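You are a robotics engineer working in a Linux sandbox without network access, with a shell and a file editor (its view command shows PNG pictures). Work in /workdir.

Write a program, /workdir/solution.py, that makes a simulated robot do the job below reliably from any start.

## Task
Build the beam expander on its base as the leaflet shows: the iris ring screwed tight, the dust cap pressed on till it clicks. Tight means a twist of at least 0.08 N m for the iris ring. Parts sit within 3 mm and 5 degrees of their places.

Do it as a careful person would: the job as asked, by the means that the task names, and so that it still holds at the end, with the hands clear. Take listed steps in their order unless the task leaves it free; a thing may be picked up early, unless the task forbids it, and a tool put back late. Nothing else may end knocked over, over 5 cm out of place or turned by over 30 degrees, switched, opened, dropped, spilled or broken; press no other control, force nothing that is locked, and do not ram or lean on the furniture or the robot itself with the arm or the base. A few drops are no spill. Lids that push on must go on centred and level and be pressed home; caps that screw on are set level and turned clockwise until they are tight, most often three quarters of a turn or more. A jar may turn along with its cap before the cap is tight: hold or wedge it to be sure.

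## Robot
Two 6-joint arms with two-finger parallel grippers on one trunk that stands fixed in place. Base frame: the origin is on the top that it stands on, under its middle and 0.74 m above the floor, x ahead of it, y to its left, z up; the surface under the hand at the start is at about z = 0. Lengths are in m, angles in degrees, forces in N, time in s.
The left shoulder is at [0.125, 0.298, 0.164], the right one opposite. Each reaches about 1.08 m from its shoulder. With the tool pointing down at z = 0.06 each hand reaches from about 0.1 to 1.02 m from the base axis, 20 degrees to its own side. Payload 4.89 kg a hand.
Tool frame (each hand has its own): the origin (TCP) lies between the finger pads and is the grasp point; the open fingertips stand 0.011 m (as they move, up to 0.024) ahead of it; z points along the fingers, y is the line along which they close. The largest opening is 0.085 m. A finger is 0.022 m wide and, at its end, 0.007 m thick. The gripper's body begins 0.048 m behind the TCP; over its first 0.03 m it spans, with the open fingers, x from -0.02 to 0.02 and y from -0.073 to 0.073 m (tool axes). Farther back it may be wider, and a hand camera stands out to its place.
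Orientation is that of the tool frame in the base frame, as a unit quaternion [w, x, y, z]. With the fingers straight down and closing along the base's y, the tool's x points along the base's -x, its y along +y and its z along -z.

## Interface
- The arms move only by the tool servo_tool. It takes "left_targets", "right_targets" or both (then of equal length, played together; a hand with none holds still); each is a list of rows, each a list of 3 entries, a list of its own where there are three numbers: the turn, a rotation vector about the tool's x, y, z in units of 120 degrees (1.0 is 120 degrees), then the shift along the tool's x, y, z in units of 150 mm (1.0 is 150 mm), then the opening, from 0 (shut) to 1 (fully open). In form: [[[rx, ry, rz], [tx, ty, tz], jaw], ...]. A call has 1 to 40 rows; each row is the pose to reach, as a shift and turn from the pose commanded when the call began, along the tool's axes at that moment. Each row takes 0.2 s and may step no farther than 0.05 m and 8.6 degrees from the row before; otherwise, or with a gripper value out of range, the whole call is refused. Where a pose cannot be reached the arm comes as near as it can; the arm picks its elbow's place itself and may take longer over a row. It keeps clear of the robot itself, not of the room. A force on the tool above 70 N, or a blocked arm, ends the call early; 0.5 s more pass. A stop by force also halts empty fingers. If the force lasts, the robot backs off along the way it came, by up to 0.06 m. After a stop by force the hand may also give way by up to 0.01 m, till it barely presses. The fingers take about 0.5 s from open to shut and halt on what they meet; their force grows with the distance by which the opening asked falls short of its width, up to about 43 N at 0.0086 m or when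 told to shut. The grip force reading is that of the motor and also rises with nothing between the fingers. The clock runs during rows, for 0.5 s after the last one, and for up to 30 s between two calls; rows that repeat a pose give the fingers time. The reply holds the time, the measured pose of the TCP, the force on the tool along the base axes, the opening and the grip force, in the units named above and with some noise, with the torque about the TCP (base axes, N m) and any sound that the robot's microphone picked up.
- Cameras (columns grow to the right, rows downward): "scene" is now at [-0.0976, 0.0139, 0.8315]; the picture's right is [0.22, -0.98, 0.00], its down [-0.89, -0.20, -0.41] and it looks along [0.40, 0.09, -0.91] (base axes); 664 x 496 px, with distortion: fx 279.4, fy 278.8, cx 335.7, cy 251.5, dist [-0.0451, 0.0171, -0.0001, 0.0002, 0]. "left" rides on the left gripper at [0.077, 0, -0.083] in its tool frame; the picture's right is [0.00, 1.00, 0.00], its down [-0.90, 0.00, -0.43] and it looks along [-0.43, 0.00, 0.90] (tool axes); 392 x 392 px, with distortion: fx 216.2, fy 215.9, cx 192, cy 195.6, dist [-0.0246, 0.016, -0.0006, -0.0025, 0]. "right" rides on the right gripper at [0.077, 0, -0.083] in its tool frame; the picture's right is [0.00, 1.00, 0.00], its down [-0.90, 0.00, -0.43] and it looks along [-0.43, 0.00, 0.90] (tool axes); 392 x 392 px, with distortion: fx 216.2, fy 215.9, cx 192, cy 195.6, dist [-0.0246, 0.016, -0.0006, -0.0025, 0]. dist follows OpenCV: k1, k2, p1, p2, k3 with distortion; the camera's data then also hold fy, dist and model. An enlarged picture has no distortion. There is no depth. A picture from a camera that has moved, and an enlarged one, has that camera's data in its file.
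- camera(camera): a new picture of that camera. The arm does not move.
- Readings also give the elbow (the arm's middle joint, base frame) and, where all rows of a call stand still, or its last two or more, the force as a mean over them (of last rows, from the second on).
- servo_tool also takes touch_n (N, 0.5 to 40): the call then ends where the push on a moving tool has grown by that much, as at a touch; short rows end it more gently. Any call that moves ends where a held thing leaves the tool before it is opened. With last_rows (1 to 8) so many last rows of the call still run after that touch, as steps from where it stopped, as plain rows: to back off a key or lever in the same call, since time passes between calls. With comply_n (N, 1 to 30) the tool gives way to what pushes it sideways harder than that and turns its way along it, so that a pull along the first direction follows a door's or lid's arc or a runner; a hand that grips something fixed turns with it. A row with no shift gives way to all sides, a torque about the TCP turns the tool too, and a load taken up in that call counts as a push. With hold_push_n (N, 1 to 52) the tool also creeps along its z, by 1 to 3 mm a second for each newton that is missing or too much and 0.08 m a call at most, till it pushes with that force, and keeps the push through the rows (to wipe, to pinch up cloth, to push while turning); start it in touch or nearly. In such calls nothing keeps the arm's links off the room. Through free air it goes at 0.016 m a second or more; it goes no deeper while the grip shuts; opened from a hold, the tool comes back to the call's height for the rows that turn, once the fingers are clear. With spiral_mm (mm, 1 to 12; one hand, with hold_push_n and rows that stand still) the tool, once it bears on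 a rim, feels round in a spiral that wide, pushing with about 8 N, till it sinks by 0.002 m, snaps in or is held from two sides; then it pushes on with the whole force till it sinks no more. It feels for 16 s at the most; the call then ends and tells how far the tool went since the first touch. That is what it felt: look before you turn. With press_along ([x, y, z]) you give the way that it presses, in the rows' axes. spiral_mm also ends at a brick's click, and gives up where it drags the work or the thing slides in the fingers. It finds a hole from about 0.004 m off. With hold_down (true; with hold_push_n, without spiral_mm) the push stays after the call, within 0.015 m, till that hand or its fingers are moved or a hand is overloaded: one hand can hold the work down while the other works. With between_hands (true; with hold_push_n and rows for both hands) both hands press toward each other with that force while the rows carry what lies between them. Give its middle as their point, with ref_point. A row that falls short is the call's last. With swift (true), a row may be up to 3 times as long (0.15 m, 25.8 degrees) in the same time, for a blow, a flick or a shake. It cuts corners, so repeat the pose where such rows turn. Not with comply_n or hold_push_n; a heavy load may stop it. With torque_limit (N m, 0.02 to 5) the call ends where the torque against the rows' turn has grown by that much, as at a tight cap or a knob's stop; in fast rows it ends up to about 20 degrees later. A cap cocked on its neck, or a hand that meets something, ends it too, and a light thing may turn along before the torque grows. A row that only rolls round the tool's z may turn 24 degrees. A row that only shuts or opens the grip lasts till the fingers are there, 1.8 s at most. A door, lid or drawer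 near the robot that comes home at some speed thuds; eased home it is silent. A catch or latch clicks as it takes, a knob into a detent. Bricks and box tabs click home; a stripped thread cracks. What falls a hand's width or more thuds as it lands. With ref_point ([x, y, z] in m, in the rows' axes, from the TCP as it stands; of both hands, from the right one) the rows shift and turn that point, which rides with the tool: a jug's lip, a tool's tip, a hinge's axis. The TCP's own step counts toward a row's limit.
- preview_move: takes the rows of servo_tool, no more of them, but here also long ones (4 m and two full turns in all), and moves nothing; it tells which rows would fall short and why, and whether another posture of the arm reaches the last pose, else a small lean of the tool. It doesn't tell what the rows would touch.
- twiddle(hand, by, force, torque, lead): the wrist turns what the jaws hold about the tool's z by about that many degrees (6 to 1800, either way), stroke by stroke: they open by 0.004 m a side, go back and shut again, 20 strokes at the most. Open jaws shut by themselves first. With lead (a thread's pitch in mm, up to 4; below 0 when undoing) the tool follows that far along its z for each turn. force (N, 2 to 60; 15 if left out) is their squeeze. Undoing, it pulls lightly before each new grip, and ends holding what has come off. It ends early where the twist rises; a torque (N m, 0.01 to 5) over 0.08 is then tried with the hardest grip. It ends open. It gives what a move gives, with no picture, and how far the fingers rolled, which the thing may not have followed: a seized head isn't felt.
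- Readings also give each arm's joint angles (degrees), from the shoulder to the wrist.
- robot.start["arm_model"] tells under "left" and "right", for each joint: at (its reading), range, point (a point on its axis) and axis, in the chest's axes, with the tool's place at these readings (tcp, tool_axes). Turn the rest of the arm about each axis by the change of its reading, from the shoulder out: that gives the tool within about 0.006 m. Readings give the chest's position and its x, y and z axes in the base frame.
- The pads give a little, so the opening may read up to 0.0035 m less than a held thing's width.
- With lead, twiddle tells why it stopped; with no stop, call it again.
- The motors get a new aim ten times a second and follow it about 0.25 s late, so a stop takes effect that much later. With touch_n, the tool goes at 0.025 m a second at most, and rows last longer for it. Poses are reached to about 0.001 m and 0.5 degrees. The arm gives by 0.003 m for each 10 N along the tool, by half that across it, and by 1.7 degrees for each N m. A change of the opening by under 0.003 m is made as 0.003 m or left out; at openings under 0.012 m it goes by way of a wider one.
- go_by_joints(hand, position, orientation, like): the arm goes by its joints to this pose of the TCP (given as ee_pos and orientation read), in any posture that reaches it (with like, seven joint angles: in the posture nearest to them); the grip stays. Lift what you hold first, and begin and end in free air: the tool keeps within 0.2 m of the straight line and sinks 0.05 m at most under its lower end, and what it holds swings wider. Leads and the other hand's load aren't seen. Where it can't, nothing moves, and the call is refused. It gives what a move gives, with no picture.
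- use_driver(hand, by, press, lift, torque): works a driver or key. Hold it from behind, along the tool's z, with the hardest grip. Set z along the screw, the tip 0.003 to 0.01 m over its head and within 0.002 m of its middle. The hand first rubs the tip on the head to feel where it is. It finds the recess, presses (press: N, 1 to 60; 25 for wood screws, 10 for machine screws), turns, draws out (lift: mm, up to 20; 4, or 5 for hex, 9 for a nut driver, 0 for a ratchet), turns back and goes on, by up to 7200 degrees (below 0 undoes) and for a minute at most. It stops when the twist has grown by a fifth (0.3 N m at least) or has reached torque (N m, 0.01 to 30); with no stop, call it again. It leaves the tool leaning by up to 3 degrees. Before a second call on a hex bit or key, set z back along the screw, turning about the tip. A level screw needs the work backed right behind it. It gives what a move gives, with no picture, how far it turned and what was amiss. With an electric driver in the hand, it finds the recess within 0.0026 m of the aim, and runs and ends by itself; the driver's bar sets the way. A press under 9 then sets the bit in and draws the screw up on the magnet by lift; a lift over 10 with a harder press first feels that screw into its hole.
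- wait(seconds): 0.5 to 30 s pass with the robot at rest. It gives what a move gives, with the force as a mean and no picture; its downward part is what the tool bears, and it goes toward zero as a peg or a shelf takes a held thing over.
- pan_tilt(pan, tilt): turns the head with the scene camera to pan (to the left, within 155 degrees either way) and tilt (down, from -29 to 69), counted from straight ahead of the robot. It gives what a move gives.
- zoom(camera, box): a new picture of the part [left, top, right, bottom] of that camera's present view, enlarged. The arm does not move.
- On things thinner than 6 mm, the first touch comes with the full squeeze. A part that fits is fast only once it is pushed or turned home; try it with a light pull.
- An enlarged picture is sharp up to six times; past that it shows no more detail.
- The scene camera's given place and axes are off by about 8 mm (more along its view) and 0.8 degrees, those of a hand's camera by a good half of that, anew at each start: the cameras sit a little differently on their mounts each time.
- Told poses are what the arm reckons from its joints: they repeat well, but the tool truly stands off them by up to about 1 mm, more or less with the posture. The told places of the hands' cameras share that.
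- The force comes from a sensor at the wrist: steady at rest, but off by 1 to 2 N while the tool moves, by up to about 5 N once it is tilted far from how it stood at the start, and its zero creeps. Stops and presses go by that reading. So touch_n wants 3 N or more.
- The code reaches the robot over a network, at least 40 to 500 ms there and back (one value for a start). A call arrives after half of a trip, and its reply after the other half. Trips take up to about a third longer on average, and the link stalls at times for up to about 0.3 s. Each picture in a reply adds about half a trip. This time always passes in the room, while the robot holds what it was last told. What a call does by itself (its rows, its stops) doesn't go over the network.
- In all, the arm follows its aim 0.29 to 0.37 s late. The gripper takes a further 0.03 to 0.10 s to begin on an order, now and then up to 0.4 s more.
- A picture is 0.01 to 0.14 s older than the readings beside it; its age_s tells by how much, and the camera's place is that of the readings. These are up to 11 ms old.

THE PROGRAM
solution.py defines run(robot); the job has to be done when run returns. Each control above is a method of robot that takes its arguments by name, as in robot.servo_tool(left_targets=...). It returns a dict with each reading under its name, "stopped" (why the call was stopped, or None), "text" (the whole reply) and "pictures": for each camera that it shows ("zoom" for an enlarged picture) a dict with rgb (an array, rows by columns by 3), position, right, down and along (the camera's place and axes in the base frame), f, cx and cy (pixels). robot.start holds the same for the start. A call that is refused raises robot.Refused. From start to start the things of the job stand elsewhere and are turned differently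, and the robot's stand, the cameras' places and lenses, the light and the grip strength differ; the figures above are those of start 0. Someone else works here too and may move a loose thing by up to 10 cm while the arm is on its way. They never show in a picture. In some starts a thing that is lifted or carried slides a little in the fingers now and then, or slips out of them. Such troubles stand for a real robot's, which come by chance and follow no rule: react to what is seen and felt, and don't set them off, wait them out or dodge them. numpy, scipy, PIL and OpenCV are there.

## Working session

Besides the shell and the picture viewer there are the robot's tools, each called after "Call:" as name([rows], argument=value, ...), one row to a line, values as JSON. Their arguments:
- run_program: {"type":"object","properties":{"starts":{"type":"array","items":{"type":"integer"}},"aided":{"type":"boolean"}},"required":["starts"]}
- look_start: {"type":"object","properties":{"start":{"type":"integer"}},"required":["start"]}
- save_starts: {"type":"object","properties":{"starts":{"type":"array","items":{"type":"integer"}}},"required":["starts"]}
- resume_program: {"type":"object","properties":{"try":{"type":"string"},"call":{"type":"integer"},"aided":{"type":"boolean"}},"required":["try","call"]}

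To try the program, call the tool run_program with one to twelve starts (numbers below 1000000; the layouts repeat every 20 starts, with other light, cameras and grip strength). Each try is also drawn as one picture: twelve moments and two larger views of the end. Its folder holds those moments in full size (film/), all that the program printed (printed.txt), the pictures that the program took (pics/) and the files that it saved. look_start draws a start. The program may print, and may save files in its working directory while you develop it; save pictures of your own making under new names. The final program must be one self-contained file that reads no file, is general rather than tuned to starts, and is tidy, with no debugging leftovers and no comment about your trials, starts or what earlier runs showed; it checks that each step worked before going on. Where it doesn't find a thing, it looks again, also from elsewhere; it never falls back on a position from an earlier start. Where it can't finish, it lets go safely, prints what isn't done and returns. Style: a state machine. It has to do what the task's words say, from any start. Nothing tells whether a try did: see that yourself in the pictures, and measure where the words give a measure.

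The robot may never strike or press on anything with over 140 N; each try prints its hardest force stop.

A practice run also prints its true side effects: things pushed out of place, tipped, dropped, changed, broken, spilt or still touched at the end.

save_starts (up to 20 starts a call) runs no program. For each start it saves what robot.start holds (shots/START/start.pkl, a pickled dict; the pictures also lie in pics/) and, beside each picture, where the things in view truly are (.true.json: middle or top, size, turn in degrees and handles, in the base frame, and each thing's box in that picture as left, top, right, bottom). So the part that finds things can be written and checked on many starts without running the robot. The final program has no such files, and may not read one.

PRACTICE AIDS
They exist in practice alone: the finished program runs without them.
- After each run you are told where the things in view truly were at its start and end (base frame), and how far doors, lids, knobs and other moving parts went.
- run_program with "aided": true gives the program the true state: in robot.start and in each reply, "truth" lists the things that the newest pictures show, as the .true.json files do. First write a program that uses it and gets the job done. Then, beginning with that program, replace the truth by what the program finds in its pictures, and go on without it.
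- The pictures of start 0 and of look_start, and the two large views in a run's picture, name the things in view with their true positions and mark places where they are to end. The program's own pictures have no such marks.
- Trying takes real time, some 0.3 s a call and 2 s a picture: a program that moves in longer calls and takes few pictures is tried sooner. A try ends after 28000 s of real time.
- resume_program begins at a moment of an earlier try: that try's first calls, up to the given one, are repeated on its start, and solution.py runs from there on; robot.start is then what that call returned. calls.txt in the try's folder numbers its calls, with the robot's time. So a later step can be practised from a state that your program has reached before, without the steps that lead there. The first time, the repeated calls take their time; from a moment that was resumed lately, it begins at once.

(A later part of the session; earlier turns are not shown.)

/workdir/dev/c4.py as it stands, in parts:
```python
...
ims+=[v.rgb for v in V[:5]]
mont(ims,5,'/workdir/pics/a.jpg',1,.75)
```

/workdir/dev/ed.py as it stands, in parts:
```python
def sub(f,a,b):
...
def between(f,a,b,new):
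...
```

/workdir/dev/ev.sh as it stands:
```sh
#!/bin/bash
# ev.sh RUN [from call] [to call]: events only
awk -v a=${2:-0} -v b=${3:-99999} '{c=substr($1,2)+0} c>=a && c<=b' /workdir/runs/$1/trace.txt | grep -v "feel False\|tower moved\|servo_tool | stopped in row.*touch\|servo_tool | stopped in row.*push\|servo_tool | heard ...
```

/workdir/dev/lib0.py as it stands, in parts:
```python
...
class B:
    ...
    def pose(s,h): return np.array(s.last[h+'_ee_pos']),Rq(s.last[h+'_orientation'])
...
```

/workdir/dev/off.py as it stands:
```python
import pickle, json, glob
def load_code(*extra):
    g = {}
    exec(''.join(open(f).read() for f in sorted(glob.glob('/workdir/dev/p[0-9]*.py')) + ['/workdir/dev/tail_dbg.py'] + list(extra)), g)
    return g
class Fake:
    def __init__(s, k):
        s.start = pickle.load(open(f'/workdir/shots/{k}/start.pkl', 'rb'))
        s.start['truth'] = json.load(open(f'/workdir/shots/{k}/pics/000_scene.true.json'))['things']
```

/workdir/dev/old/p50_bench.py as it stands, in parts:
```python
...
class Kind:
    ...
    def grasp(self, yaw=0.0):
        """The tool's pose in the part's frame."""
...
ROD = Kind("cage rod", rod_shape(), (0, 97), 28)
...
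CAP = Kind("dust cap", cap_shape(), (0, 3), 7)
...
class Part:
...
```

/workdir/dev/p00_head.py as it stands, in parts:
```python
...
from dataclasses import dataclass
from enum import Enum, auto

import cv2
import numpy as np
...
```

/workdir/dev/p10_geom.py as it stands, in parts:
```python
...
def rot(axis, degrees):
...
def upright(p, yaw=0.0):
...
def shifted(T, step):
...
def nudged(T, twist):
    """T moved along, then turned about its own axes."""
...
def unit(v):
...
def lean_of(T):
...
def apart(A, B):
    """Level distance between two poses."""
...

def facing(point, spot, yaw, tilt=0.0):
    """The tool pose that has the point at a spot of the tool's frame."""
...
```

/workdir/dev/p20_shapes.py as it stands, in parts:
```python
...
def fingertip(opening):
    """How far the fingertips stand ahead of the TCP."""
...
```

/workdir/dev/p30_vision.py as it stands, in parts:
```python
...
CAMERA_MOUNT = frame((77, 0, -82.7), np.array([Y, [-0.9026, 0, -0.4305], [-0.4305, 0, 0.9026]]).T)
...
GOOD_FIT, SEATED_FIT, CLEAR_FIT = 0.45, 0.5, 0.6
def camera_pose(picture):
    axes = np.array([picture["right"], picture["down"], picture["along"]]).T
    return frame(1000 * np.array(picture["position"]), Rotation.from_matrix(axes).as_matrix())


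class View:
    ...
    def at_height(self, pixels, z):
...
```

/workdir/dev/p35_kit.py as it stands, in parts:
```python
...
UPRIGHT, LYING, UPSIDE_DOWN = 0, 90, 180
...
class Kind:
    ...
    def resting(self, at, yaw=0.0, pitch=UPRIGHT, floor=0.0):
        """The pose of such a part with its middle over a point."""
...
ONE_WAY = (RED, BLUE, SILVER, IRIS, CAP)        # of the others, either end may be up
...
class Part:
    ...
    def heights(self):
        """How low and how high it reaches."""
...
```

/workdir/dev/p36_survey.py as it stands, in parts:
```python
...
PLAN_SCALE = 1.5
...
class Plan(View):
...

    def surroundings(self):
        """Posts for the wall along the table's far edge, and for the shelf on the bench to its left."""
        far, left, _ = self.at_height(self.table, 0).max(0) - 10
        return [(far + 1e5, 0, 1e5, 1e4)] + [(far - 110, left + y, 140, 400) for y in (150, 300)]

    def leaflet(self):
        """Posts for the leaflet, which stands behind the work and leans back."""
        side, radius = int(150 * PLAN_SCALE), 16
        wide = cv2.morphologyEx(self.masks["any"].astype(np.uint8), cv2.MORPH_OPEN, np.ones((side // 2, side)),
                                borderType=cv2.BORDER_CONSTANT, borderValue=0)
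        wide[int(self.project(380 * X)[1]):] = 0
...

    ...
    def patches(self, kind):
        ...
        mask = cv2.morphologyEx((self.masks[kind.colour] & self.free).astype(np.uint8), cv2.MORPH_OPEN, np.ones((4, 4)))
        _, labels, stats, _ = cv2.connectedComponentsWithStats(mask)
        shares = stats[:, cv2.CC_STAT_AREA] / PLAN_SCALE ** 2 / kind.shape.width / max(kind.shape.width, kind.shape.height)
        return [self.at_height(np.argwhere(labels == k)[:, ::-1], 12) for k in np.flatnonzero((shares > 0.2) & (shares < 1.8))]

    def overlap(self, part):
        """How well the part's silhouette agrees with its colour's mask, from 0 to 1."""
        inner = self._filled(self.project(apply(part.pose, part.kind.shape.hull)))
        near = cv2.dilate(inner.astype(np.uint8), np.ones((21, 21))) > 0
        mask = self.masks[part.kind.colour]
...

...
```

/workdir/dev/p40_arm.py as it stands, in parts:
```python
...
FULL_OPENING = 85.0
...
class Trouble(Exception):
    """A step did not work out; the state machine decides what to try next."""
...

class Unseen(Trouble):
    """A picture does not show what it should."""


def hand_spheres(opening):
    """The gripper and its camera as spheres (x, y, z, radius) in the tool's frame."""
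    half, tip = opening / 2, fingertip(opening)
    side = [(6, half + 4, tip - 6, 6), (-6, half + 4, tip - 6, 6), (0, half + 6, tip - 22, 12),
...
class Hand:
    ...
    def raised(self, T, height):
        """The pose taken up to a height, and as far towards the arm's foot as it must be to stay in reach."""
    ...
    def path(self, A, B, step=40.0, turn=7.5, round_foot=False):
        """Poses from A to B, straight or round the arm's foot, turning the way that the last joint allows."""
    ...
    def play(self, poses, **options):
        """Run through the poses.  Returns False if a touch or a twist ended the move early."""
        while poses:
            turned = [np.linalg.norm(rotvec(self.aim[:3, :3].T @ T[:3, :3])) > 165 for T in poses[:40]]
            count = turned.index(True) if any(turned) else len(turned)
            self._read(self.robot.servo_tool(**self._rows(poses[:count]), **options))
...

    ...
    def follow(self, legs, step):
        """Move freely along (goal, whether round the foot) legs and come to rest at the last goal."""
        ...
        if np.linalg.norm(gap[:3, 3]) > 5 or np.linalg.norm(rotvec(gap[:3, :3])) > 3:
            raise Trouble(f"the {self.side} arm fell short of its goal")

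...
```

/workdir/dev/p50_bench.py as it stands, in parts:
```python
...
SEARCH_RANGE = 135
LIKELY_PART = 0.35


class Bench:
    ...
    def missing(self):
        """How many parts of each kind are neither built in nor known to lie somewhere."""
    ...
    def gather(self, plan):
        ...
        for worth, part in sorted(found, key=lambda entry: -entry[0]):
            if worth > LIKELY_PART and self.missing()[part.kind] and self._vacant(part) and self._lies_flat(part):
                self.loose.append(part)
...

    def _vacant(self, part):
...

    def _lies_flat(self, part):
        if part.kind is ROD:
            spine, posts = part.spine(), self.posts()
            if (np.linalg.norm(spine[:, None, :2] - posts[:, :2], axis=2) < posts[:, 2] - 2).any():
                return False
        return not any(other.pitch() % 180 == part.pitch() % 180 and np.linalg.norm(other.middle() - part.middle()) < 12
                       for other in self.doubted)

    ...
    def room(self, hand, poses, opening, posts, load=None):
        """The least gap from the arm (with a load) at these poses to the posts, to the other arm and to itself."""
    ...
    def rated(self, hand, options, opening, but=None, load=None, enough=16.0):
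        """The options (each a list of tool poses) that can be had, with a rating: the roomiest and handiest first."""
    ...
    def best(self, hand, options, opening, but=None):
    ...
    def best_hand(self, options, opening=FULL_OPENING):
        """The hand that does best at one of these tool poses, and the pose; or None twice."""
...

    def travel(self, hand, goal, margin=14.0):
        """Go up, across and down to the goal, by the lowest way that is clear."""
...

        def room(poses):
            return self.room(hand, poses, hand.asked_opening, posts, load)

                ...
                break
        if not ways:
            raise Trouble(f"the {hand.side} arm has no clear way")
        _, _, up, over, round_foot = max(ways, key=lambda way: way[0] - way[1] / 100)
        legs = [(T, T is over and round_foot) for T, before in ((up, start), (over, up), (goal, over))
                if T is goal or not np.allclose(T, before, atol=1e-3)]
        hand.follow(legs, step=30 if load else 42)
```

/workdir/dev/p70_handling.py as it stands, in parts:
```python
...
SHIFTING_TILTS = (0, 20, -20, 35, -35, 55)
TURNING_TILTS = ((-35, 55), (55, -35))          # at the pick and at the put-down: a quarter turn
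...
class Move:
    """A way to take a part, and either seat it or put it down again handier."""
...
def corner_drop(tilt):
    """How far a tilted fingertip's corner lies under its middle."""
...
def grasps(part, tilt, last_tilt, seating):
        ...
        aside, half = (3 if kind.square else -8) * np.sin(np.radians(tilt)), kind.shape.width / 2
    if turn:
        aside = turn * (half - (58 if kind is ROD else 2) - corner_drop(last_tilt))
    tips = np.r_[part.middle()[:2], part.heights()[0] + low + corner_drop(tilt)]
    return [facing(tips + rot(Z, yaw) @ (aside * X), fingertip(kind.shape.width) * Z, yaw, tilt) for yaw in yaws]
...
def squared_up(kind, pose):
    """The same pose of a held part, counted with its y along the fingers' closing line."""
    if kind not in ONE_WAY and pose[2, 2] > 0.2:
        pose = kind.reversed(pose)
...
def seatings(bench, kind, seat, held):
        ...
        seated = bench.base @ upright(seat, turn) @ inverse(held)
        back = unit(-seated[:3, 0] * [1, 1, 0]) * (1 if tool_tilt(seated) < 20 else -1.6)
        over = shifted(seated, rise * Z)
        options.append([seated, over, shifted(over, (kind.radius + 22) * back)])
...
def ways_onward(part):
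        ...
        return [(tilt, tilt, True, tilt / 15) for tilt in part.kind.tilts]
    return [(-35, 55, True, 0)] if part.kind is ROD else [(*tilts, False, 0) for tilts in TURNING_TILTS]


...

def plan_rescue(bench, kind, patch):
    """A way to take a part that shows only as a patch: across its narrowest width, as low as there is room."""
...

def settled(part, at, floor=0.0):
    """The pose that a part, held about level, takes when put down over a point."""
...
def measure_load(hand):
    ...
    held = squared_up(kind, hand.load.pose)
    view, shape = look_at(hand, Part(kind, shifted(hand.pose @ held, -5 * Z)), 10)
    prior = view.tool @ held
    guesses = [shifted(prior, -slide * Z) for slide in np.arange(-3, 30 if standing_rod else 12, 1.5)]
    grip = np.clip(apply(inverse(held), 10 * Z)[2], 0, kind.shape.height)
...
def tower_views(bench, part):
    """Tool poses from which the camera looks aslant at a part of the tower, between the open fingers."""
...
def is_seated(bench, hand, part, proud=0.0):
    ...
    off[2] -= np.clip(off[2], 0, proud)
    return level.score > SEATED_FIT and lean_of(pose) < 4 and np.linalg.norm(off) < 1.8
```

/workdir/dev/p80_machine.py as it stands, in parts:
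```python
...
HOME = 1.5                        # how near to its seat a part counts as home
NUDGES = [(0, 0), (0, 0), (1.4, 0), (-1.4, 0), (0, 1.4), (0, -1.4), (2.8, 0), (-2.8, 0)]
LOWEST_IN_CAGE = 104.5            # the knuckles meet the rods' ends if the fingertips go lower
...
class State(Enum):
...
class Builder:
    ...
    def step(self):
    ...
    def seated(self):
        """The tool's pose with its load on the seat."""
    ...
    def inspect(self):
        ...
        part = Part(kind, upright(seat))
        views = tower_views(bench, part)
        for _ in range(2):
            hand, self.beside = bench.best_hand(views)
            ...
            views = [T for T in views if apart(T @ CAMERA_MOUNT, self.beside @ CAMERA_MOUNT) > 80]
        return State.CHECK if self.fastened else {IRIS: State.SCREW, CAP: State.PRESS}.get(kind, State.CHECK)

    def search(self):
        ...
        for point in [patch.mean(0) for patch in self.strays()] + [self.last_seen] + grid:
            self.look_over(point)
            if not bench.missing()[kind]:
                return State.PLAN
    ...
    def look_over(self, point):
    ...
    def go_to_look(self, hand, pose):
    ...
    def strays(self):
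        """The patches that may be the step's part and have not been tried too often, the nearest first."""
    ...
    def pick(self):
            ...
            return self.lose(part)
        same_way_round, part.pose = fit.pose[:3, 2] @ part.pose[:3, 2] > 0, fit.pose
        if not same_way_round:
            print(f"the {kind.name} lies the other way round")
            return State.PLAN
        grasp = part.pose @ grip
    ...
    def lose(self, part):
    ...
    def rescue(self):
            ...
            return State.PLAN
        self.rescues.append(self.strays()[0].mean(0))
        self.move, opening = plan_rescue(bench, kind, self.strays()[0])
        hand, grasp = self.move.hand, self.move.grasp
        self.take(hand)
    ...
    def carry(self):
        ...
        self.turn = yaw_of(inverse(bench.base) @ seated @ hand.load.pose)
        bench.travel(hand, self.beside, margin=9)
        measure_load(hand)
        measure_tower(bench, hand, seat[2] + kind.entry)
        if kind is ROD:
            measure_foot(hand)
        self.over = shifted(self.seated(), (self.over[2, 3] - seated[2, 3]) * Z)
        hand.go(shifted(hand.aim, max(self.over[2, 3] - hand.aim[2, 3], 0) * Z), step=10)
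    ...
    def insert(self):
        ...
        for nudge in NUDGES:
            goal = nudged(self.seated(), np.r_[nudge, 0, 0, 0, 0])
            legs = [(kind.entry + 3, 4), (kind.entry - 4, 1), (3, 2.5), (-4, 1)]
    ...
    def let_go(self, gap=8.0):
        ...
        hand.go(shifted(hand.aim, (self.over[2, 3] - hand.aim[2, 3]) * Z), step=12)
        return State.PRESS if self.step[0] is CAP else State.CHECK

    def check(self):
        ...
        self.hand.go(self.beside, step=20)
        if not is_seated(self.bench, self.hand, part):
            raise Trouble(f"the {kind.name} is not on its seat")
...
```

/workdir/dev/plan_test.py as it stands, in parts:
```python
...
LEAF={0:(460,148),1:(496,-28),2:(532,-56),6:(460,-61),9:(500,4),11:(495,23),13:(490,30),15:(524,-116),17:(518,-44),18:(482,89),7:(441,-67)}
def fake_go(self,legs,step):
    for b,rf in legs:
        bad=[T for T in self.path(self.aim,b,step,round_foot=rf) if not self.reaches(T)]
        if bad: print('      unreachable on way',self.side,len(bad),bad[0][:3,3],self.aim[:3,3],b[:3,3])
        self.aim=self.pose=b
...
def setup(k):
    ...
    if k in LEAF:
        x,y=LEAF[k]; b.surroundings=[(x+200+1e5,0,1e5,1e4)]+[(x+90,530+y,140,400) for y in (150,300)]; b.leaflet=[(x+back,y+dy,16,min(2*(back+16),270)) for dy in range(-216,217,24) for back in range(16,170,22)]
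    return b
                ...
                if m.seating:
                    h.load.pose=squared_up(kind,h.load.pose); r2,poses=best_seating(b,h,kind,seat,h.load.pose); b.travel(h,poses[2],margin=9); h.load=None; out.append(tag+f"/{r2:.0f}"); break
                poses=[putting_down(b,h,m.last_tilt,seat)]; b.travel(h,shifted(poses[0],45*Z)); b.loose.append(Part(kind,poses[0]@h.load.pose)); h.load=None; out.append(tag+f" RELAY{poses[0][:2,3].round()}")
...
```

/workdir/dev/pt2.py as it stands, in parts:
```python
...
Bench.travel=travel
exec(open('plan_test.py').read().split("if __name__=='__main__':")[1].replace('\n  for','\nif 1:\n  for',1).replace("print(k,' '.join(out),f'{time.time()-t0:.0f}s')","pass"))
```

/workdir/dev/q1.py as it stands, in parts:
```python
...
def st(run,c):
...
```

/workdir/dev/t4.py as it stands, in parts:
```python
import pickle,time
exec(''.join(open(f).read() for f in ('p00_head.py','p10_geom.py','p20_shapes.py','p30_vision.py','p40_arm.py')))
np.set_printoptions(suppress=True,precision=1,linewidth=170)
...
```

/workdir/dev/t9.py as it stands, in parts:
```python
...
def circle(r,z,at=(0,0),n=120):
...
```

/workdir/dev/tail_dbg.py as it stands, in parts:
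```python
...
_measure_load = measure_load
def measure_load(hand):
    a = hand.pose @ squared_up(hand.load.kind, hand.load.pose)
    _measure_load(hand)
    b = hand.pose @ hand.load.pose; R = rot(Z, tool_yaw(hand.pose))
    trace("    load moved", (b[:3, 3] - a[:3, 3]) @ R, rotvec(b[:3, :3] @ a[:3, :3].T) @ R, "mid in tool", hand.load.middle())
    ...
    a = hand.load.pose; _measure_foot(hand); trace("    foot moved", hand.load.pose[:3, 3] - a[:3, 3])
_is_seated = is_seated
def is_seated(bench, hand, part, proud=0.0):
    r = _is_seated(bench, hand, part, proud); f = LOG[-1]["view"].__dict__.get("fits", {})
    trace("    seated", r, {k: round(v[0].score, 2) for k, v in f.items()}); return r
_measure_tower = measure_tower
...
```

View /workdir/shots/6/pics/000_scene.png

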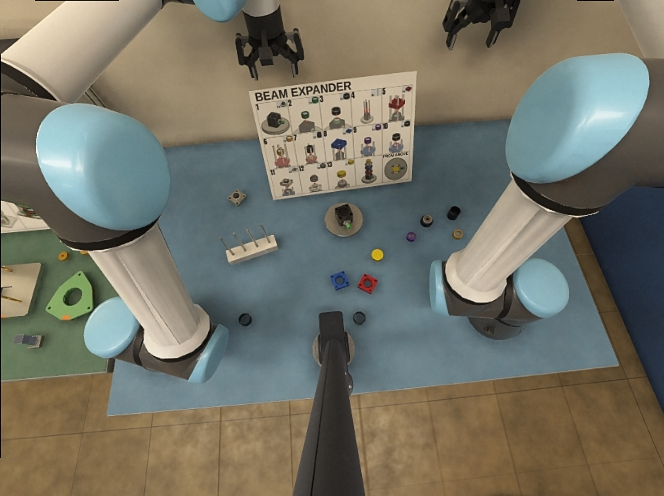

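```bash
cd /workdir/dev; sed -i 's/^class Fake:/class Fake:\n    Refused = ValueError/' off.py; python3 q1.py; ls ../runs/036_start46/pics | grep scene.png | tr '\n' ' '
```

```text
823 [[  690.     0.     0. 10000.]
 [  580.   780.   140.   400.]
 [  580.   930.   140.   400.]]
 leaflet [ 474. -632.] [848. 640.]
 pose [480.8 383.9 188.9] 29.549359396750518 39.26628523481909 joints [array([102., 293., 164.]), array([149., 449., 578.]), array([497., 564., 439.]), array([539., 436., 439.]), array([613., 461., 376.])] room 25.68776445320691
 goal [479.9  386.54 174.42] 30.000000000000014 40.0
1008 [[  690.     0.     0. 10000.]
 [  580.   780.   140.   400.]
 [  580.   930.   140.   400.]]
 leaflet [ 474. -632.] [848. 640.]
 pose [429.5 390.8 199.8] 64.01778074640166 36.19380523570923 joints [array([129., 305., 164.]), array([ 34., 404., 588.]), array([348., 592., 447.]), array([416., 477., 447.]), array([490., 520., 395.])] room 82.80402734547633
 goal [416.54 449.9  174.42] 59.99999999999997 40.0
1092 [[  690.     0.     0. 10000.]
 [  580.   780.   140.   400.]
 [  580.   930.   140.   400.]]
 leaflet [ 474. -632.] [848. 640.]
 pose [452.1 509.6 304.7] 60.04473259184434 27.40164356877757 joints [array([148., 319., 164.]), array([ 39., 401., 588.]), array([334., 658., 560.]), array([422., 557., 560.]), array([490., 616., 519.])] room 49.92391919696789
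 goal [ 219.19 -151.5   223.1 ] -30.00000000000003 19.999999999999996
000_scene.png 008_scene.png 1033_scene.png 1046_scene.png 104_scene.png 1065_scene.png 1078_scene.png 1097_scene.png 1110_scene.png 1150_scene.png 1163_scene.png 1176_scene.png 117_scene.png 1189_scene.png 1218_scene.png 1231_scene.png 1249_scene.png 1262_scene.png 1326_scene.png 1339_scene.png 210_scene.png 223_scene.png 267_scene.png 280_scene.png 328_scene.png 341_scene.png 425_scene.png 482_scene.png 495_scene.png 568_scene.png 581_scene.png 632_scene.png 645_scene.png 701_scene.png 714_scene.png 754_scene.png 767_scene.png 794_scene.png 807_scene.png 850_scene.png 863_scene.png 878_scene.png 891_scene.png 904_scene.png 917_scene.png 973_scene.png 986_scene.png 
```

```bash
cd /workdir/dev; cat > q2.py <<'EOF'
from off import *
g=load_code(); globals().update(g)
import sys,json
p='/workdir/runs/036_start46/pics/807_scene'
j=json.load(open(p+'.json')); print({k:j[k] for k in j if k!='things'})
im=cv2.imread(p+'.png')
K=np.array([[j['f'],0,j['cx']],[0,j.get('fy',j['f']),j['cy']],[0,0,1]])
R=np.array([j['right'],j['down'],j['along']]); c=1000*np.array(j['position'])
def pr(P): return cv2.projectPoints((np.array(P,float)-c)@R.T,np.zeros(3),np.zeros(3),K,np.array(j['dist']))[0][:,0]
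k=3; im=cv2.resize(im,None,fx=k,fy=k,interpolation=cv2.INTER_CUBIC)
for z,col in ((0,(0,0,255)),(385,(255,0,0))):
  for x in range(300,801,100):
    for y in range(500,901,100):
        u=pr([[x,y,z]])[0]*k; cv2.circle(im,tuple(int(v) for v in u),3,col,-1)
        if y==500 or x==300: cv2.putText(im,f'{x},{y}',tuple(int(v) for v in u),0,.4,col,1)
cv2.imwrite('/workdir/pics/a.jpg',im[:1100,:1100])
EOF
python3 q2.py
```

```text
{'position': [-0.0907, -0.0001, 0.8361], 'right': [-0.0017, -1.0, 0.0], 'down': [-0.8825, 0.0015, -0.4702], 'along': [0.4702, -0.0008, -0.8826], 'f': 290.1, 'cx': 335.7, 'cy': 251.5, 'fy': 289.5, 'dist': [-0.0451, 0.0171, -0.0001, 0.0002, 0], 'model': 'radial', 'age_s': 0.048}
```

View /workdir/pics/a.jpg

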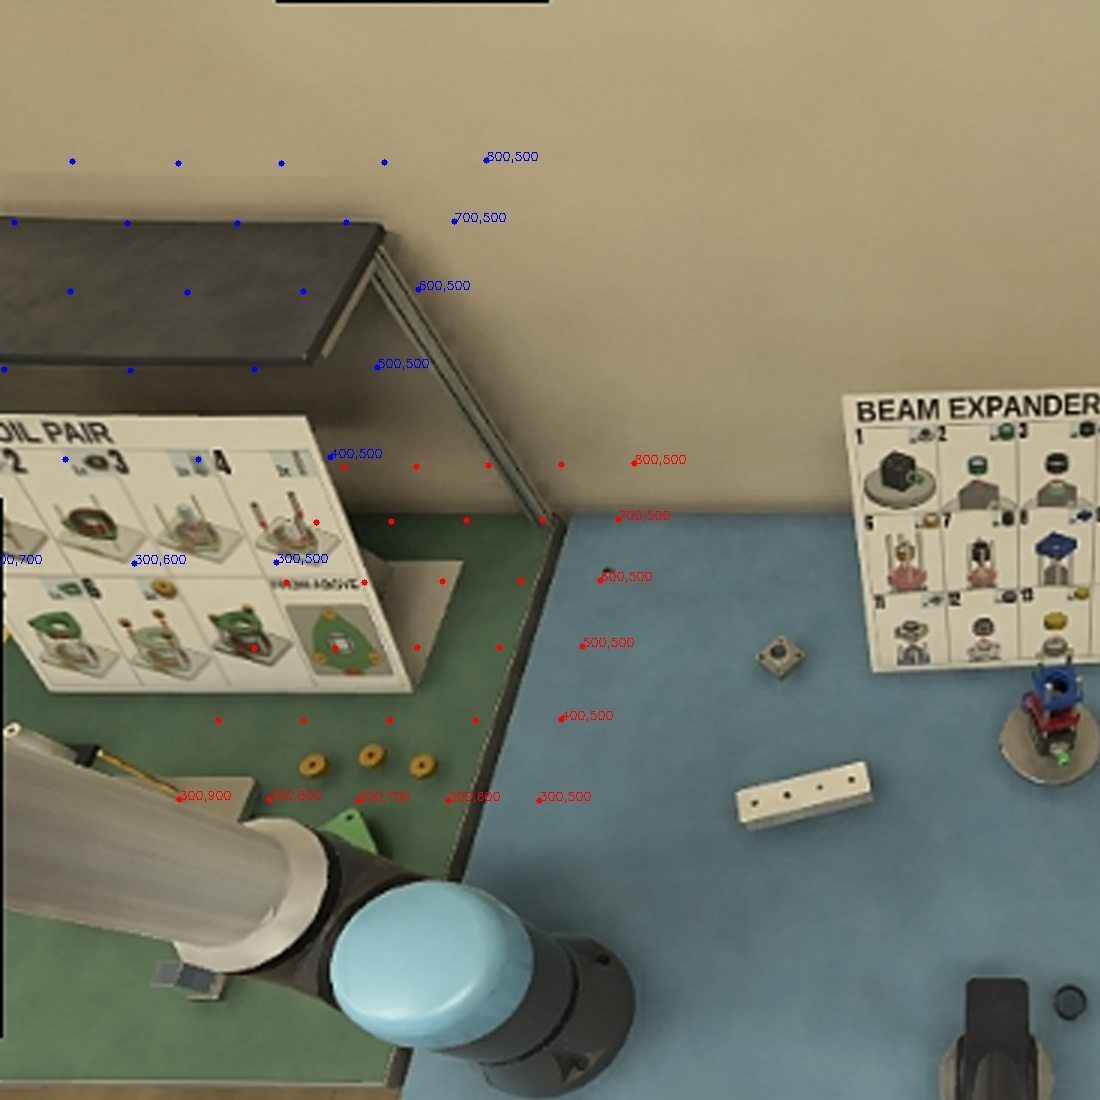

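```bash
cd /workdir/dev; for r in 40 41 42 46; do echo == $r; ./ev.sh 036_start$r | grep -B6 -A1 "did not get\|no way to take the fallen" | cut -c1-220 | head -40; done
```

```text
== 40
[782] RESCUE 9 blue cage plate right
[784] INSPECT 9 blue cage plate right
[786] seated False {'tower': 0.45, 'BLUE': 0.12}
[786] SEARCH 9 blue cage plate right
[790] loose.. missing ['blue cage plate'] strays [('blue', 204, 62, 1596)]
[790] RESCUE 9 blue cage plate right
[806] TROUBLE Trouble('the fingers did not get the blue cage plate') at [120.7 125.8 40.3]
[828] truth [[172, 84, 110, 49]]
--
[1036] loose.. missing ['blue cage plate'] strays []
[1036] INSPECT 9 blue cage plate left
[1040] seated False {'tower': 0.52, 'BLUE': 0.14}
[1040] SEARCH 9 blue cage plate right
[1042] loose.. missing ['blue cage plate'] strays [('blue', 196, 71, 1594)]
[1042] RESCUE 9 blue cage plate right
[1044] TROUBLE Trouble('there is no way to take the fallen blue cage plate') at [143.6 160.5 223.1]
[1066] truth [[172, 84, 110, 49]]
[1066] loose.. missing ['blue cage plate'] strays []
[1066] INSPECT 9 blue cage plate right
[1070] seated False {'tower': 0.49, 'BLUE': 0.16}
[1070] SEARCH 9 blue cage plate right
[1074] loose.. missing ['blue cage plate'] strays [('blue', 192, 66, 814)]
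[1074] RESCUE 9 blue cage plate right
[1090] TROUBLE Trouble('the fingers did not get the blue cage plate') at [105.8 149.1 25.9]
[1112] truth [[172, 84, 110, 49]]
== 41
[134] loose.. missing ['cage rod'] strays [('cage', 641, 523, 385), ('cage', 95, 63, 936)]
[134] INSPECT 2 cage rod right
[138] seated False {'ROD': 0.03}
[138] SEARCH 2 cage rod left
[140] loose.. missing ['cage rod'] strays [('cage', 100, 62, 1132)]
[140] RESCUE 2 cage rod left
[154] TROUBLE Trouble('the fingers did not get the cage rod') at [93.2 62.3 31.8]
[176] truth [[356, 291, 67, 0], [351, 257, 67, 0], [345, 224, 67, 0], [119, 86, 3, 90]]
--
[306] loose.. missing ['cage rod'] strays [('cage', 641, 523, 386), ('cage', 258, 130, 1470), ('cage', 69, 67, 605)]
[306] INSPECT 4 cage rod left
[310] seated False {'ROD': 0.11}
[310] SEARCH 4 cage rod right
[312] loose.. missing ['cage rod'] strays [('cage', 72, 63, 827)]
[312] RESCUE 4 cage rod right
[326] TROUBLE Trouble('the fingers did not get the cage rod') at [72.5 82.8 31.9]
[348] truth [[163, 48, 89, 0], [254, 123, 10, 83], [191, 60, 89, 0], [59, 30, 3, 90]]
--
[859] loose.. missing ['silver end plate'] strays [('silver', 228, 95, 1973)]
[859] INSPECT 12 silver end plate right
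[863] seated False {'tower': 0.46, 'SILVER': 0.24}
[863] SEARCH 12 silver end plate right
[865] loose.. missing ['silver end plate'] strays [('silver', 229, 93, 2510)]
[865] RESCUE 12 silver end plate right
[867] TROUBLE Trouble('there is no way to take the fallen silver end plate') at [280.6 182.3 223.3]
[889] truth [[225, 88, 19, 31]]
--
[915] loose.. missing ['silver end plate'] strays [('silver', 228, 95, 1954)]
[915] INSPECT 12 silver end plate left
[919] seated False {'tower': 0.47, 'SILVER': 0.23}
[919] SEARCH 12 silver end plate left
[921] loose.. missing ['silver end plate'] strays [('silver', 224, 95, 2912)]
[921] RESCUE 12 silver end plate left
[923] TROUBLE Trouble('there is no way to take the fallen silver end plate') at [314.2 44.3 223.1]
[945] truth [[225, 88, 19, 31]]
== 42
== 46
```

```bash
cd /workdir/dev; awk '{c=substr($1,2)+0} (c>=138 && c<=156) || (c>=312&&c<=327)' ../runs/036_start41/trace.txt | cut -c1-260 | sed -E 's/loose \[.*\] base \[[^]]*\] /loose.. /'; python3 v.py 036_start41 a 139-154 311-326
```

```text
[138 t289]     seated False {'ROD': 0.03}
[138 t289] SEARCH 2 cage rod left
[140 t293]     loose [('cage', 348, 224, 66, 0), ('cage', 354, 258, 66, 0), ('cage', 359, 291, 66, 0), ('blue', 333, -4, 6, 0), ('iris', 442, -127, 11, 0), ('red', 246, 219, 6, 0), ('short', 339, -84, 8, 0), ('gold', 142, -248, 7, 0), ('long', 239, -402, 15, 0
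[140 t293] RESCUE 2 cage rod left
[144 t309]     feel False to goal [-0.05 -0.11  0.45] F [-0.8 -0.7  0. ]
[154 t324]   TROUBLE Trouble('the fingers did not get the cage rod') at [93.2 62.3 31.8]
[154 t324] RECOVER 2 cage rod left
[156 t330] SURVEY 2 cage rod left
[312 t634]     loose [('blue', 333, -4, 6, 0), ('iris', 442, -127, 11, 0), ('short', 339, -84, 8, 0), ('red', 246, 219, 6, 0), ('gold', 142, -248, 7, 0), ('long', 239, -402, 15, 0), ('dust', 189, -136, 7, 0), ('purple', 313, -171, 7, 0), ('silver', 171, 238, 1
[312 t634] RESCUE 4 cage rod right
[316 t648]     feel False to goal [-0.   -0.41  0.25] F [ 1.9  1.  -0.1]
[326 t662]   TROUBLE Trouble('the fingers did not get the cage rod') at [72.5 82.8 31.9]
[326 t662] RECOVER 4 cage rod right
```

View /workdir/pics/a.jpg

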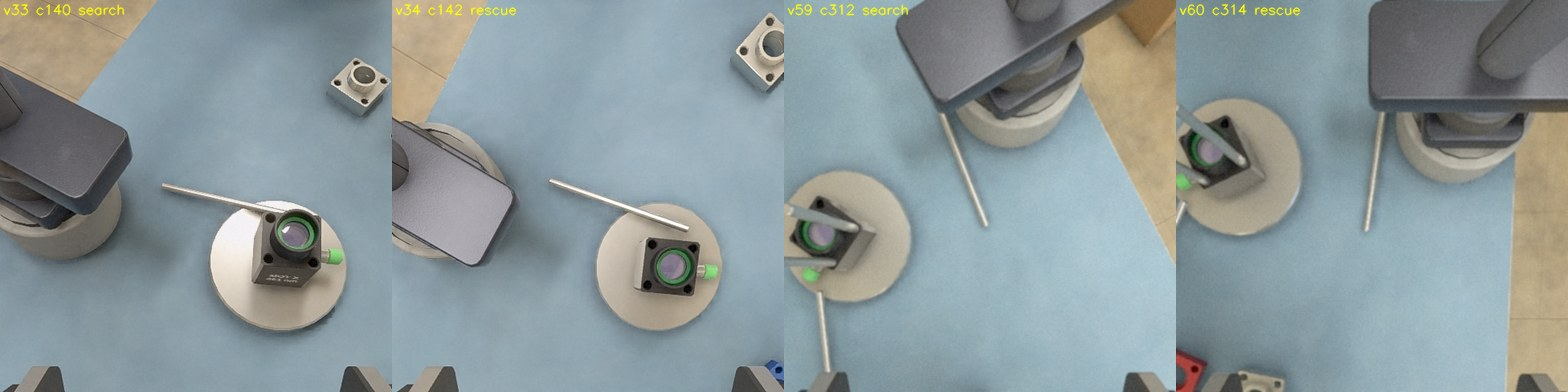

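```bash
cd /workdir/dev; diff <(sed -n '/^def plan_rescue/,/^def settled/p' ../runs/036_start41/solution.py) <(sed -n '/^def plan_rescue/,/^def settled/p' p70_handling.py); cat > q3.py <<'EOF'
from q1 import *
for c in (154,326):
    b=st('036_start41',c); m=b.move; h=m.hand
    print(c,m.grasp[:3,3],tool_yaw(m.grasp),tool_tilt(m.grasp),'pose',h.pose[:3,3],h.opening,h.asked_opening,[ (k.name,p.mean(0)) for k,p in b.bench.strays])
EOF
python3 q3.py; sed -n 144,154p ../runs/036_start41/calls.txt
```

```text
154 [92.75 62.71 28.25] -160.0 -19.999999999999996 pose [93.2 62.3 31.8] 30.8 30.65812886062885 [('cage rod', array([98.23, 62.5 , 12.  ]))]
326 [72.4  82.71 28.25] 90.0 19.999999999999996 pose [72.5 82.8 31.9] 30.8 30.693847865850277 [('cage rod', array([71.21, 63.17, 12.  ]))]
144 309.2 s servo_tool
145 310.5 s servo_tool
146 311.7 s servo_tool
147 313.0 s servo_tool
148 314.2 s servo_tool
149 315.5 s servo_tool
150 316.7 s servo_tool
151 318.4 s servo_tool
152 320.2 s servo_tool
153 321.5 s servo_tool
154 323.8 s servo_tool
```

```bash
cd /workdir/runs; for d in 0[12]*_start* 03[0-6]_start*; do [ -f $d/trace.txt ] && grep -B3 "slipped out" $d/trace.txt | grep -v "^--" | grep "slipped out\|left the\|slid\|dropped" | sed -E 's/ +/ /g' | cut -c1-230 | sed "s/^/$d /"; done | head -90
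```

```text
032_start20 [263 t602] servo_tool | heard: thud / stopped in row 20 (right hand): the held thing left the tool; the commanded pose is now the measured one
032_start20 [263 t602] TROUBLE Dropped('the blue cage plate slipped out of the fingers') at [220.4 22.7 206.9]
033_start24 [113 t255] servo_tool | stops so far: 1 / stopped in row 5 (right hand): the held thing left the tool; the commanded pose is now the measured one
033_start24 [113 t255] TROUBLE Dropped('the green lens cell slipped out of the fingers') at [ 389.5 -240.7 73. ]
033_start24 [442 t1128] servo_tool | heard: thud / stops so far: 1 / stopped in row 13 (left hand): the held thing left the tool; the commanded pose is now the measured one
033_start24 [442 t1128] TROUBLE Dropped('the dust cap slipped out of the fingers') at [ 185.9 -101.3 210.3]
033_start27 [381 t968] servo_tool | heard: thud / stopped in row 13 (left hand): the held thing left the tool; the commanded pose is now the measured one
033_start27 [381 t968] TROUBLE Dropped('the iris ring slipped out of the fingers') at [ 179.7 -161. 197. ]
033_start27 [498 t1216] servo_tool | stopped in row 6 (right hand): the held thing left the tool; the commanded pose is now the measured one
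033_start27 [498 t1216] TROUBLE Dropped('the iris ring slipped out of the fingers') at [330.9 -61.2 73.5]
033_start27 [560 t1364] servo_tool | heard: thud / stopped in row 6 (left hand): the held thing left the tool; the commanded pose is now the measured one
033_start27 [560 t1364] TROUBLE Dropped('the iris ring slipped out of the fingers') at [329.5 -59.9 184.4]
033_start27 [1349 t2996] servo_tool | stopped in row 6 (right hand): the held thing left the tool; the commanded pose is now the measured one
033_start27 [1349 t2996] TROUBLE Dropped('the iris ring slipped out of the fingers') at [ 344.4 -164.9 72.9]
033_start3 [222 t406] servo_tool | stopped in row 6 (right hand): the held thing left the tool; the commanded pose is now the measured one
033_start3 [222 t406] TROUBLE Dropped('the gold waveplate cell slipped out of the fingers') at [160.8 -72.6 78.2]
033_start3 [256 t471] servo_tool | heard: thud / stopped in row 17 (right hand): the held thing left the tool; the commanded pose is now the measured one
033_start3 [256 t471] TROUBLE Dropped('the gold waveplate cell slipped out of the fingers') at [311.4 5.1 193.8]
036_start41 [544 t1123] servo_tool | stopped in row 6 (left hand): the held thing left the tool; the commanded pose is now the measured one
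036_start41 [544 t1123] TROUBLE Dropped('the cage rod slipped out of the fingers') at [269.3 158.1 71.8]
036_start42 [488 t907] servo_tool | heard: thud / stopped in row 31 (right hand): the held thing left the tool; the commanded pose is now the measured one
036_start42 [488 t907] TROUBLE Dropped('the cage rod slipped out of the fingers') at [395.9 -71.3 255.5]
036_start42 [923 t1954] servo_tool | stopped in row 6 (left hand): the held thing left the tool; the commanded pose is now the measured one
036_start42 [923 t1954] TROUBLE Dropped('the cage rod slipped out of the fingers') at [374. -14.9 70.4]
036_start42 [1002 t2185] servo_tool | stopped in row 27 (left hand): the held thing left the tool; the commanded pose is now the measured one
036_start42 [1002 t2185] TROUBLE Dropped('the cage rod slipped out of the fingers') at [406.1 299.6 70.4]
```

```bash
cd /workdir/dev; cat > e6.py <<'EOF'
from ed import *
# arm
sub('p40_arm.py','''class Unseen(Trouble):
    """A picture does not show what it should."""
''','''class Unseen(Trouble):
    """A picture does not show what it should."""


class OutOfReach(Trouble):
    """The arm cannot get to a pose."""
''')
sub('p40_arm.py','''        while poses:
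            turned =''','''        while poses:
            poses = self.path(self.aim, poses[0], 48, 8.2)[:-1] + poses
            turned =''')
sub('p40_arm.py','raise Trouble(f"the {self.side} arm fell short of its goal")','raise OutOfReach(f"the {self.side} arm fell short of its goal")')
sub('p10_geom.py','''def facing(''','''def is_level(T):
    """Whether the fingers point sideways, so that the gripper hides from its camera what is under it."""
    return tool_tilt(T) > 70


def facing(''')
# survey
between('p36_survey.py','    def surroundings(self):','    def leaflet(self):','''    def surroundings(self):
        """Posts for the wall along the table's far edge, and for the shelf over the bench to its left."""
        edge = self.at_height(self.table, 0)
        far = edge[:, 0].max() - 10
        left = edge[edge[:, 0] > far - 300, 1].max()
        shelf = [(far - x, left + y, 60, 400) for x in (30, 90, 150) for y in range(30, 400, 60)]
        under_it = [(far - 220, left + y, 60, 280) for y in range(150, 400, 60)]
        return [(far + 1e5, 0, 1e5, 1e4), *shelf, *under_it]

''')
between('p36_survey.py','        _, labels, stats, _ = cv2.connectedComponentsWithStats(mask)','    def overlap(','''        _, labels, stats, _ = cv2.connectedComponentsWithStats(mask)
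        size = PLAN_SCALE * max(kind.shape.width, kind.shape.height)
        share = stats[:, cv2.CC_STAT_AREA] / (size * PLAN_SCALE * kind.shape.width)
        length = np.hypot(stats[:, cv2.CC_STAT_WIDTH], stats[:, cv2.CC_STAT_HEIGHT]) / size
        return [self.at_height(np.argwhere(labels == k)[:, ::-1], 8 if kind is ROD else 14)
                for k in np.flatnonzero((share > 0.2) & (share < 1.8) & (length > 0.35))]

''')
# bench
sub('p50_bench.py','self._vacant(part) and self._lies_flat(part):','self._vacant(part) and self.lies_flat(part):')
between('p50_bench.py','    def _lies_flat(self, part):','        return not any(other.pitch()','''    def lies_flat(self, part):
        """Whether nothing suggests that a part leans on something."""
        if part.kind is ROD and part.pitch() == LYING:
            spine, posts = part.spine(), self.posts(part)
            posts = posts[posts[:, 3] < 100]
            if (np.linalg.norm(spine[:, None, :2] - posts[:, :2], axis=2) < posts[:, 2] + 8).any():
                return False
''')
between('p50_bench.py','    def travel(self, hand, goal, margin=14.0):','        def room(poses):','''    def way(self, hand, start, goal, margin=14.0):
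        """The legs that lead up, across and down to the goal by the lowest way that is clear."""
        load, posts, ways = hand.load, self.posts(), []

''')
between('p50_bench.py','        if not ways:',None,'''        if not ways:
            return []
        _, _, up, over, round_foot = max(ways, key=lambda way: way[0] - way[1] / 100)
        return [(T, T is over and round_foot) for T, before in ((up, start), (over, up), (goal, over))
                if T is goal or not np.allclose(T, before, atol=1e-3)]

    def travel(self, hand, goal, margin=14.0):
        legs = self.way(hand, hand.aim, goal, margin)
        if not legs:
            raise OutOfReach(f"the {hand.side} arm has no clear way")
        hand.follow(legs, step=30 if hand.load else 42)

    def bring(self, hand, goal):
        """Carry the load to a pose by the tower, and keep it low till it is near: what slips should not fall far."""
        there = Part(hand.load.kind, goal @ hand.load.pose)
        out = ((hand.aim @ hand.load.pose)[:3, 3] - self.base[:3, 3]) * [1, 1, 0]
        drop, stops = there.heights()[0] - 45, []
        if drop > 30 and np.linalg.norm(out) > LOW_STOP + 15:
            steps = [self.base[:3, 3] + LOW_STOP * rot(Z, turn) @ unit(out) - there.middle() for turn in (0, 25, -25)]
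            stops = [shifted(goal, (x, y, -drop)) for x, y, _ in steps]
        for stop in filter(hand.reaches, stops):
            if self.room(hand, [stop], hand.asked_opening, self.posts(), hand.load) > 15:
                legs, last_legs = self.way(hand, hand.aim, stop), self.way(hand, stop, goal, 9)
                if legs and last_legs and max(T[2, 3] for T, _ in legs) < goal[2, 3] - 20:
                    return hand.follow(legs + last_legs, step=30)
        return self.travel(hand, goal, 9)
''')
sub('p50_bench.py','LIKELY_PART = 0.35\n','LIKELY_PART = 0.35\nLOW_STOP = 125.0                  # how far from the tower a load is taken up to its height\n')
# handling
sub('p70_handling.py','''    if turn:
        aside = turn * (half - (58 if kind is ROD else 2) - corner_drop(last_tilt))
''','''    if turn and kind is not ROD:
        aside = turn * (half - 2 - corner_drop(last_tilt))
''')
sub('p70_handling.py','if kind not in ONE_WAY and pose[2, 2] > 0.2:','if kind not in ONE_WAY and pose[:3, 2] @ (X - Z) < 0:')
sub('p70_handling.py','''        back = unit(-seated[:3, 0] * [1, 1, 0]) * (1 if tool_tilt(seated) < 20 else -1.6)
''','''        back = rot(Z, tool_yaw(seated)) @ X * (1 if tool_tilt(seated) < 20 else -1.6)
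''')
sub('p70_handling.py','''    return [(-35, 55, True, 0)] if part.kind is ROD else [(*tilts, False, 0) for tilts in TURNING_TILTS]
''','''    if part.kind is ROD:
        return [(0, 90, True, 0), (-8, 82, True, 3)]
    return [(*tilts, False, 0) for tilts in TURNING_TILTS]
''')
between('p70_handling.py','def plan_rescue(','def settled(','''def crossings(patch):
    """Where the fingers can shut across a patch at about its narrowest: the point, their yaw and what speaks against it."""
    middle, found = patch.mean(0), []
    for yaw in range(0, 360, 10):
        along, across, _ = ((patch - middle) @ rot(Z, yaw)).T
        for share in (0, -0.18, 0.18, -0.35, 0.35):
            aside = share * np.ptp(along)
            ends = across[abs(along - aside) < 14] if (abs(along - aside) < 14).any() else across
            at = middle + rot(Z, yaw) @ (aside, (ends.min() + ends.max()) / 2, 0)
            found.append((np.ptp(across), at, yaw, 12 * abs(share)))
    width = min(entry[0] for entry in found)
    return width, [entry[1:] for entry in found if entry[0] < 1.12 * width + 6]


def plan_rescue(bench, kind, patch):
    """A way to take a part that shows only as a patch, as low as there is room, and the opening for it."""
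    (width, places), posts, moves = crossings(patch), bench.posts(), [(-np.inf, None, None)]
    low, pitch = (0.8, LYING) if kind is ROD else (1.5, UPRIGHT)
    for floor, gap, tilt, hand in product((0, 12, 26), (22, 10), SHIFTING_TILTS, bench.hands):
        cost = floor / 2 + (22 - gap) / 4 + abs(tilt) / (4 if kind is ROD else 10) + 3 * hand.parked
        opening = min(width + gap, FULL_OPENING)
        for at, yaw, off_middle in places:
            if 16 - cost - off_middle > moves[-1][0]:
                grasp = facing((*at[:2], floor + low + corner_drop(tilt)), fingertip(width) * Z, yaw, tilt)
                rating, poses = bench.best(hand, [[grasp, shifted(grasp, 60 * Z), hand.raised(grasp, 220)]], opening)
                if rating - cost - off_middle > moves[-1][0] and bench.room(hand, [grasp], width, posts) > 1:
                    part = Part(kind, kind.resting(patch.mean(0), yaw, pitch, floor))
                    moves.append((rating - cost - off_middle, Move(hand, part, *poses[:2], tilt, False), opening))
    if len(moves) == 1:
        raise Trouble(f"there is no way to take the fallen {kind.name}")
    return moves[-1][1:]


''')
sub('p00_head.py','from enum import Enum, auto\n','from enum import Enum, auto\nfrom itertools import product\n')
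sub('p70_handling.py','''shifted(hand.pose @ held, -5 * Z)), 10)''','''shifted(hand.pose @ held, -5 * Z)), 12 if standing_rod else 10)''')
sub('p70_handling.py','''np.arange(-3, 30 if standing_rod else 12, 1.5)''','''(np.arange(-7.5, 30, 1.5) if standing_rod else np.arange(-3, 12, 1.5))''')
sub('p70_handling.py','''def is_seated(bench, hand, part, proud=0.0):
    """Whether the picture shows a part, posed in the base's frame, at that place or up to proud above it."""''','''def seen_seated(bench, hand, part, proud=0.0):
    """How well the picture shows a part, posed in the base's frame, at that place or up to proud above it."""''')
sub('p70_handling.py','''    return level.score > SEATED_FIT and lean_of(pose) < 4 and np.linalg.norm(off) < 1.8''','''    return level.score if lean_of(pose) < 4 and np.linalg.norm(off) < 1.8 else 0.0''')
# machine
sub('p80_machine.py','''NUDGES = [(0, 0), (0, 0), (1.4, 0), (-1.4, 0), (0, 1.4), (0, -1.4), (2.8, 0), (-2.8, 0)]''','''NUDGES = [0 * X, 0 * X] + [rot(Z, turn) @ (2 * X) for turn in (0, 180, 60, 240, 120, 300)]''')
sub('p80_machine.py','''goal = nudged(self.seated(), np.r_[nudge, 0, 0, 0, 0])''','''goal = shifted(self.seated(), rot(Z, tool_yaw(hand.pose)) @ nudge)''')
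sub('p80_machine.py','''            measure_load(hand)
            measure_tower(self.bench, hand, seat[2] + kind.entry)
''','''            measure_load(hand)
            if not is_level(hand.pose):
                measure_tower(self.bench, hand, seat[2] + kind.entry)
''')
between('p80_machine.py','''        views = tower_views(bench, part)
        for _ in range(2):''','''        return State.CHECK if self.fastened''','''        views, scores = tower_views(bench, part), []
        while len(scores) < 2 and min(scores, default=1) > SEATED_FIT:
            hand, self.beside = bench.best_hand(views)
            if not hand:
                return State.SEARCH
            self.go_to_look(hand, self.beside)
            try:
                scores.append(seen_seated(bench, hand, part, kind.proud))
            except Unseen:
                return State.SEARCH
            views = [T for T in views if apart(T @ CAMERA_MOUNT, self.beside @ CAMERA_MOUNT) > 80]
        if min(scores) < SEATED_FIT or np.mean(scores) < CLEAR_FIT:
            return State.SEARCH
''')
sub('p80_machine.py','''            self.look_over(point)
            if not bench.missing()[kind]:''','''            with suppress(OutOfReach):
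                self.look_over(point)
            if not bench.missing()[kind]:''')
sub('p80_machine.py','''        self.rescues.append(self.strays()[0].mean(0))
        self.move, opening = plan_rescue(bench, kind, self.strays()[0])
''','''        patch = self.strays()[0]
        self.rescues.append(patch.mean(0))
        self.move, opening = plan_rescue(bench, kind, patch)
''')
sub('p80_machine.py','''        same_way_round, part.pose = fit.pose[:3, 2] @ part.pose[:3, 2] > 0, fit.pose
''','''        same_way_round, part.pose = fit.pose[:3, 2] @ part.pose[:3, 2] > 0, fit.pose
        if kind is ROD and not bench.lies_flat(part):
            return self.lose(part)
''')
sub('p80_machine.py','''        bench.travel(hand, self.beside, margin=9)
        measure_load(hand)
        measure_tower(bench, hand, seat[2] + kind.entry)
        if kind is ROD:
            measure_foot(hand)
''','''        if is_level(seated):
            views = [[T] for T in tower_views(bench, Part(kind, upright(seat)))]
            for _, (view,) in bench.rated(hand, views, hand.asked_opening, load=hand.load)[:1]:
                bench.bring(hand, view)
                measure_tower(bench, hand, seat[2] + kind.entry)
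            bench.travel(hand, self.beside, 9)
            measure_load(hand)
        else:
            bench.bring(hand, self.beside)
            measure_load(hand)
            measure_tower(bench, hand, seat[2] + kind.entry)
            if kind is ROD:
                measure_foot(hand)
''')
sub('p80_machine.py','''        return State.PRESS if self.step[0] is CAP else State.CHECK
''','''        return State.PRESS if self.step[0] is CAP else State.INSPECT if is_level(hand.pose) else State.CHECK
''')
sub('p80_machine.py','if not is_seated(self.bench, self.hand, part):','if seen_seated(self.bench, self.hand, part) < SEATED_FIT:')
sub('tail_dbg.py','''_is_seated = is_seated
def is_seated(bench, hand, part, proud=0.0):''','''_is_seated = seen_seated
def seen_seated(bench, hand, part, proud=0.0):''')
sub('tail_dbg.py','trace("    seated", r,','trace("    seated", round(r, 2),')
sub('plan_test.py','''b.surroundings=[(x+200+1e5,0,1e5,1e4)]+[(x+90,530+y,140,400) for y in (150,300)];''','''far=x+200; b.surroundings=[(far+1e5,0,1e5,1e4)]+[(far-u,560+v,60,400) for u in (30,90,150) for v in range(30,400,60)];''')
sub('plan_test.py','b.travel(h,poses[2],margin=9); h.load=None;','n0=NL[0]; b.bring(h,poses[2]); tag+="L"*(NL[0]>3); h.load=None;')
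sub('plan_test.py','''def fake_go(self,legs,step):
''','''NL=[0]
def fake_go(self,legs,step):
    NL[0]=len(legs)+2*(len(legs)>2 and legs[-1][0][2,3]-legs[0][0][2,3]>25)
''')
EOF
python3 e6.py && (python3 plan_test.py 0 1 2 3 4 5 6 7 8 9 > /tmp/a.txt 2>&1 & python3 plan_test.py 10 11 12 13 14 15 16 17 18 19 > /tmp/b.txt 2>&1; wait; cat /tmp/a.txt /tmp/b.txt | cut -c1-420)
```

```text
Traceback (most recent call last):
  File "/workdir/dev/plan_test.py", line 47, in <module>
    h.load.pose=squared_up(kind,h.load.pose); r2,poses=best_seating(b,h,kind,seat,h.load.pose); n0=NL[0]; b.bring(h,poses[2]); tag+="L"*(NL[0]>3); h.load=None; out.append(tag+f"/{r2:.0f}"); break
                                                                                                                                    ~~~^^~~~~~~~~
TypeError: can't multiply sequence by non-int of type 'numpy.bool'
Traceback (most recent call last):
  File "/workdir/dev/plan_test.py", line 47, in <module>
    h.load.pose=squared_up(kind,h.load.pose); r2,poses=best_seating(b,h,kind,seat,h.load.pose); n0=NL[0]; b.bring(h,poses[2]); tag+="L"*(NL[0]>3); h.load=None; out.append(tag+f"/{r2:.0f}"); break
                                                                                                                                    ~~~^^~~~~~~~~
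TypeError: can't multiply sequence by non-int of type 'numpy.bool'
```

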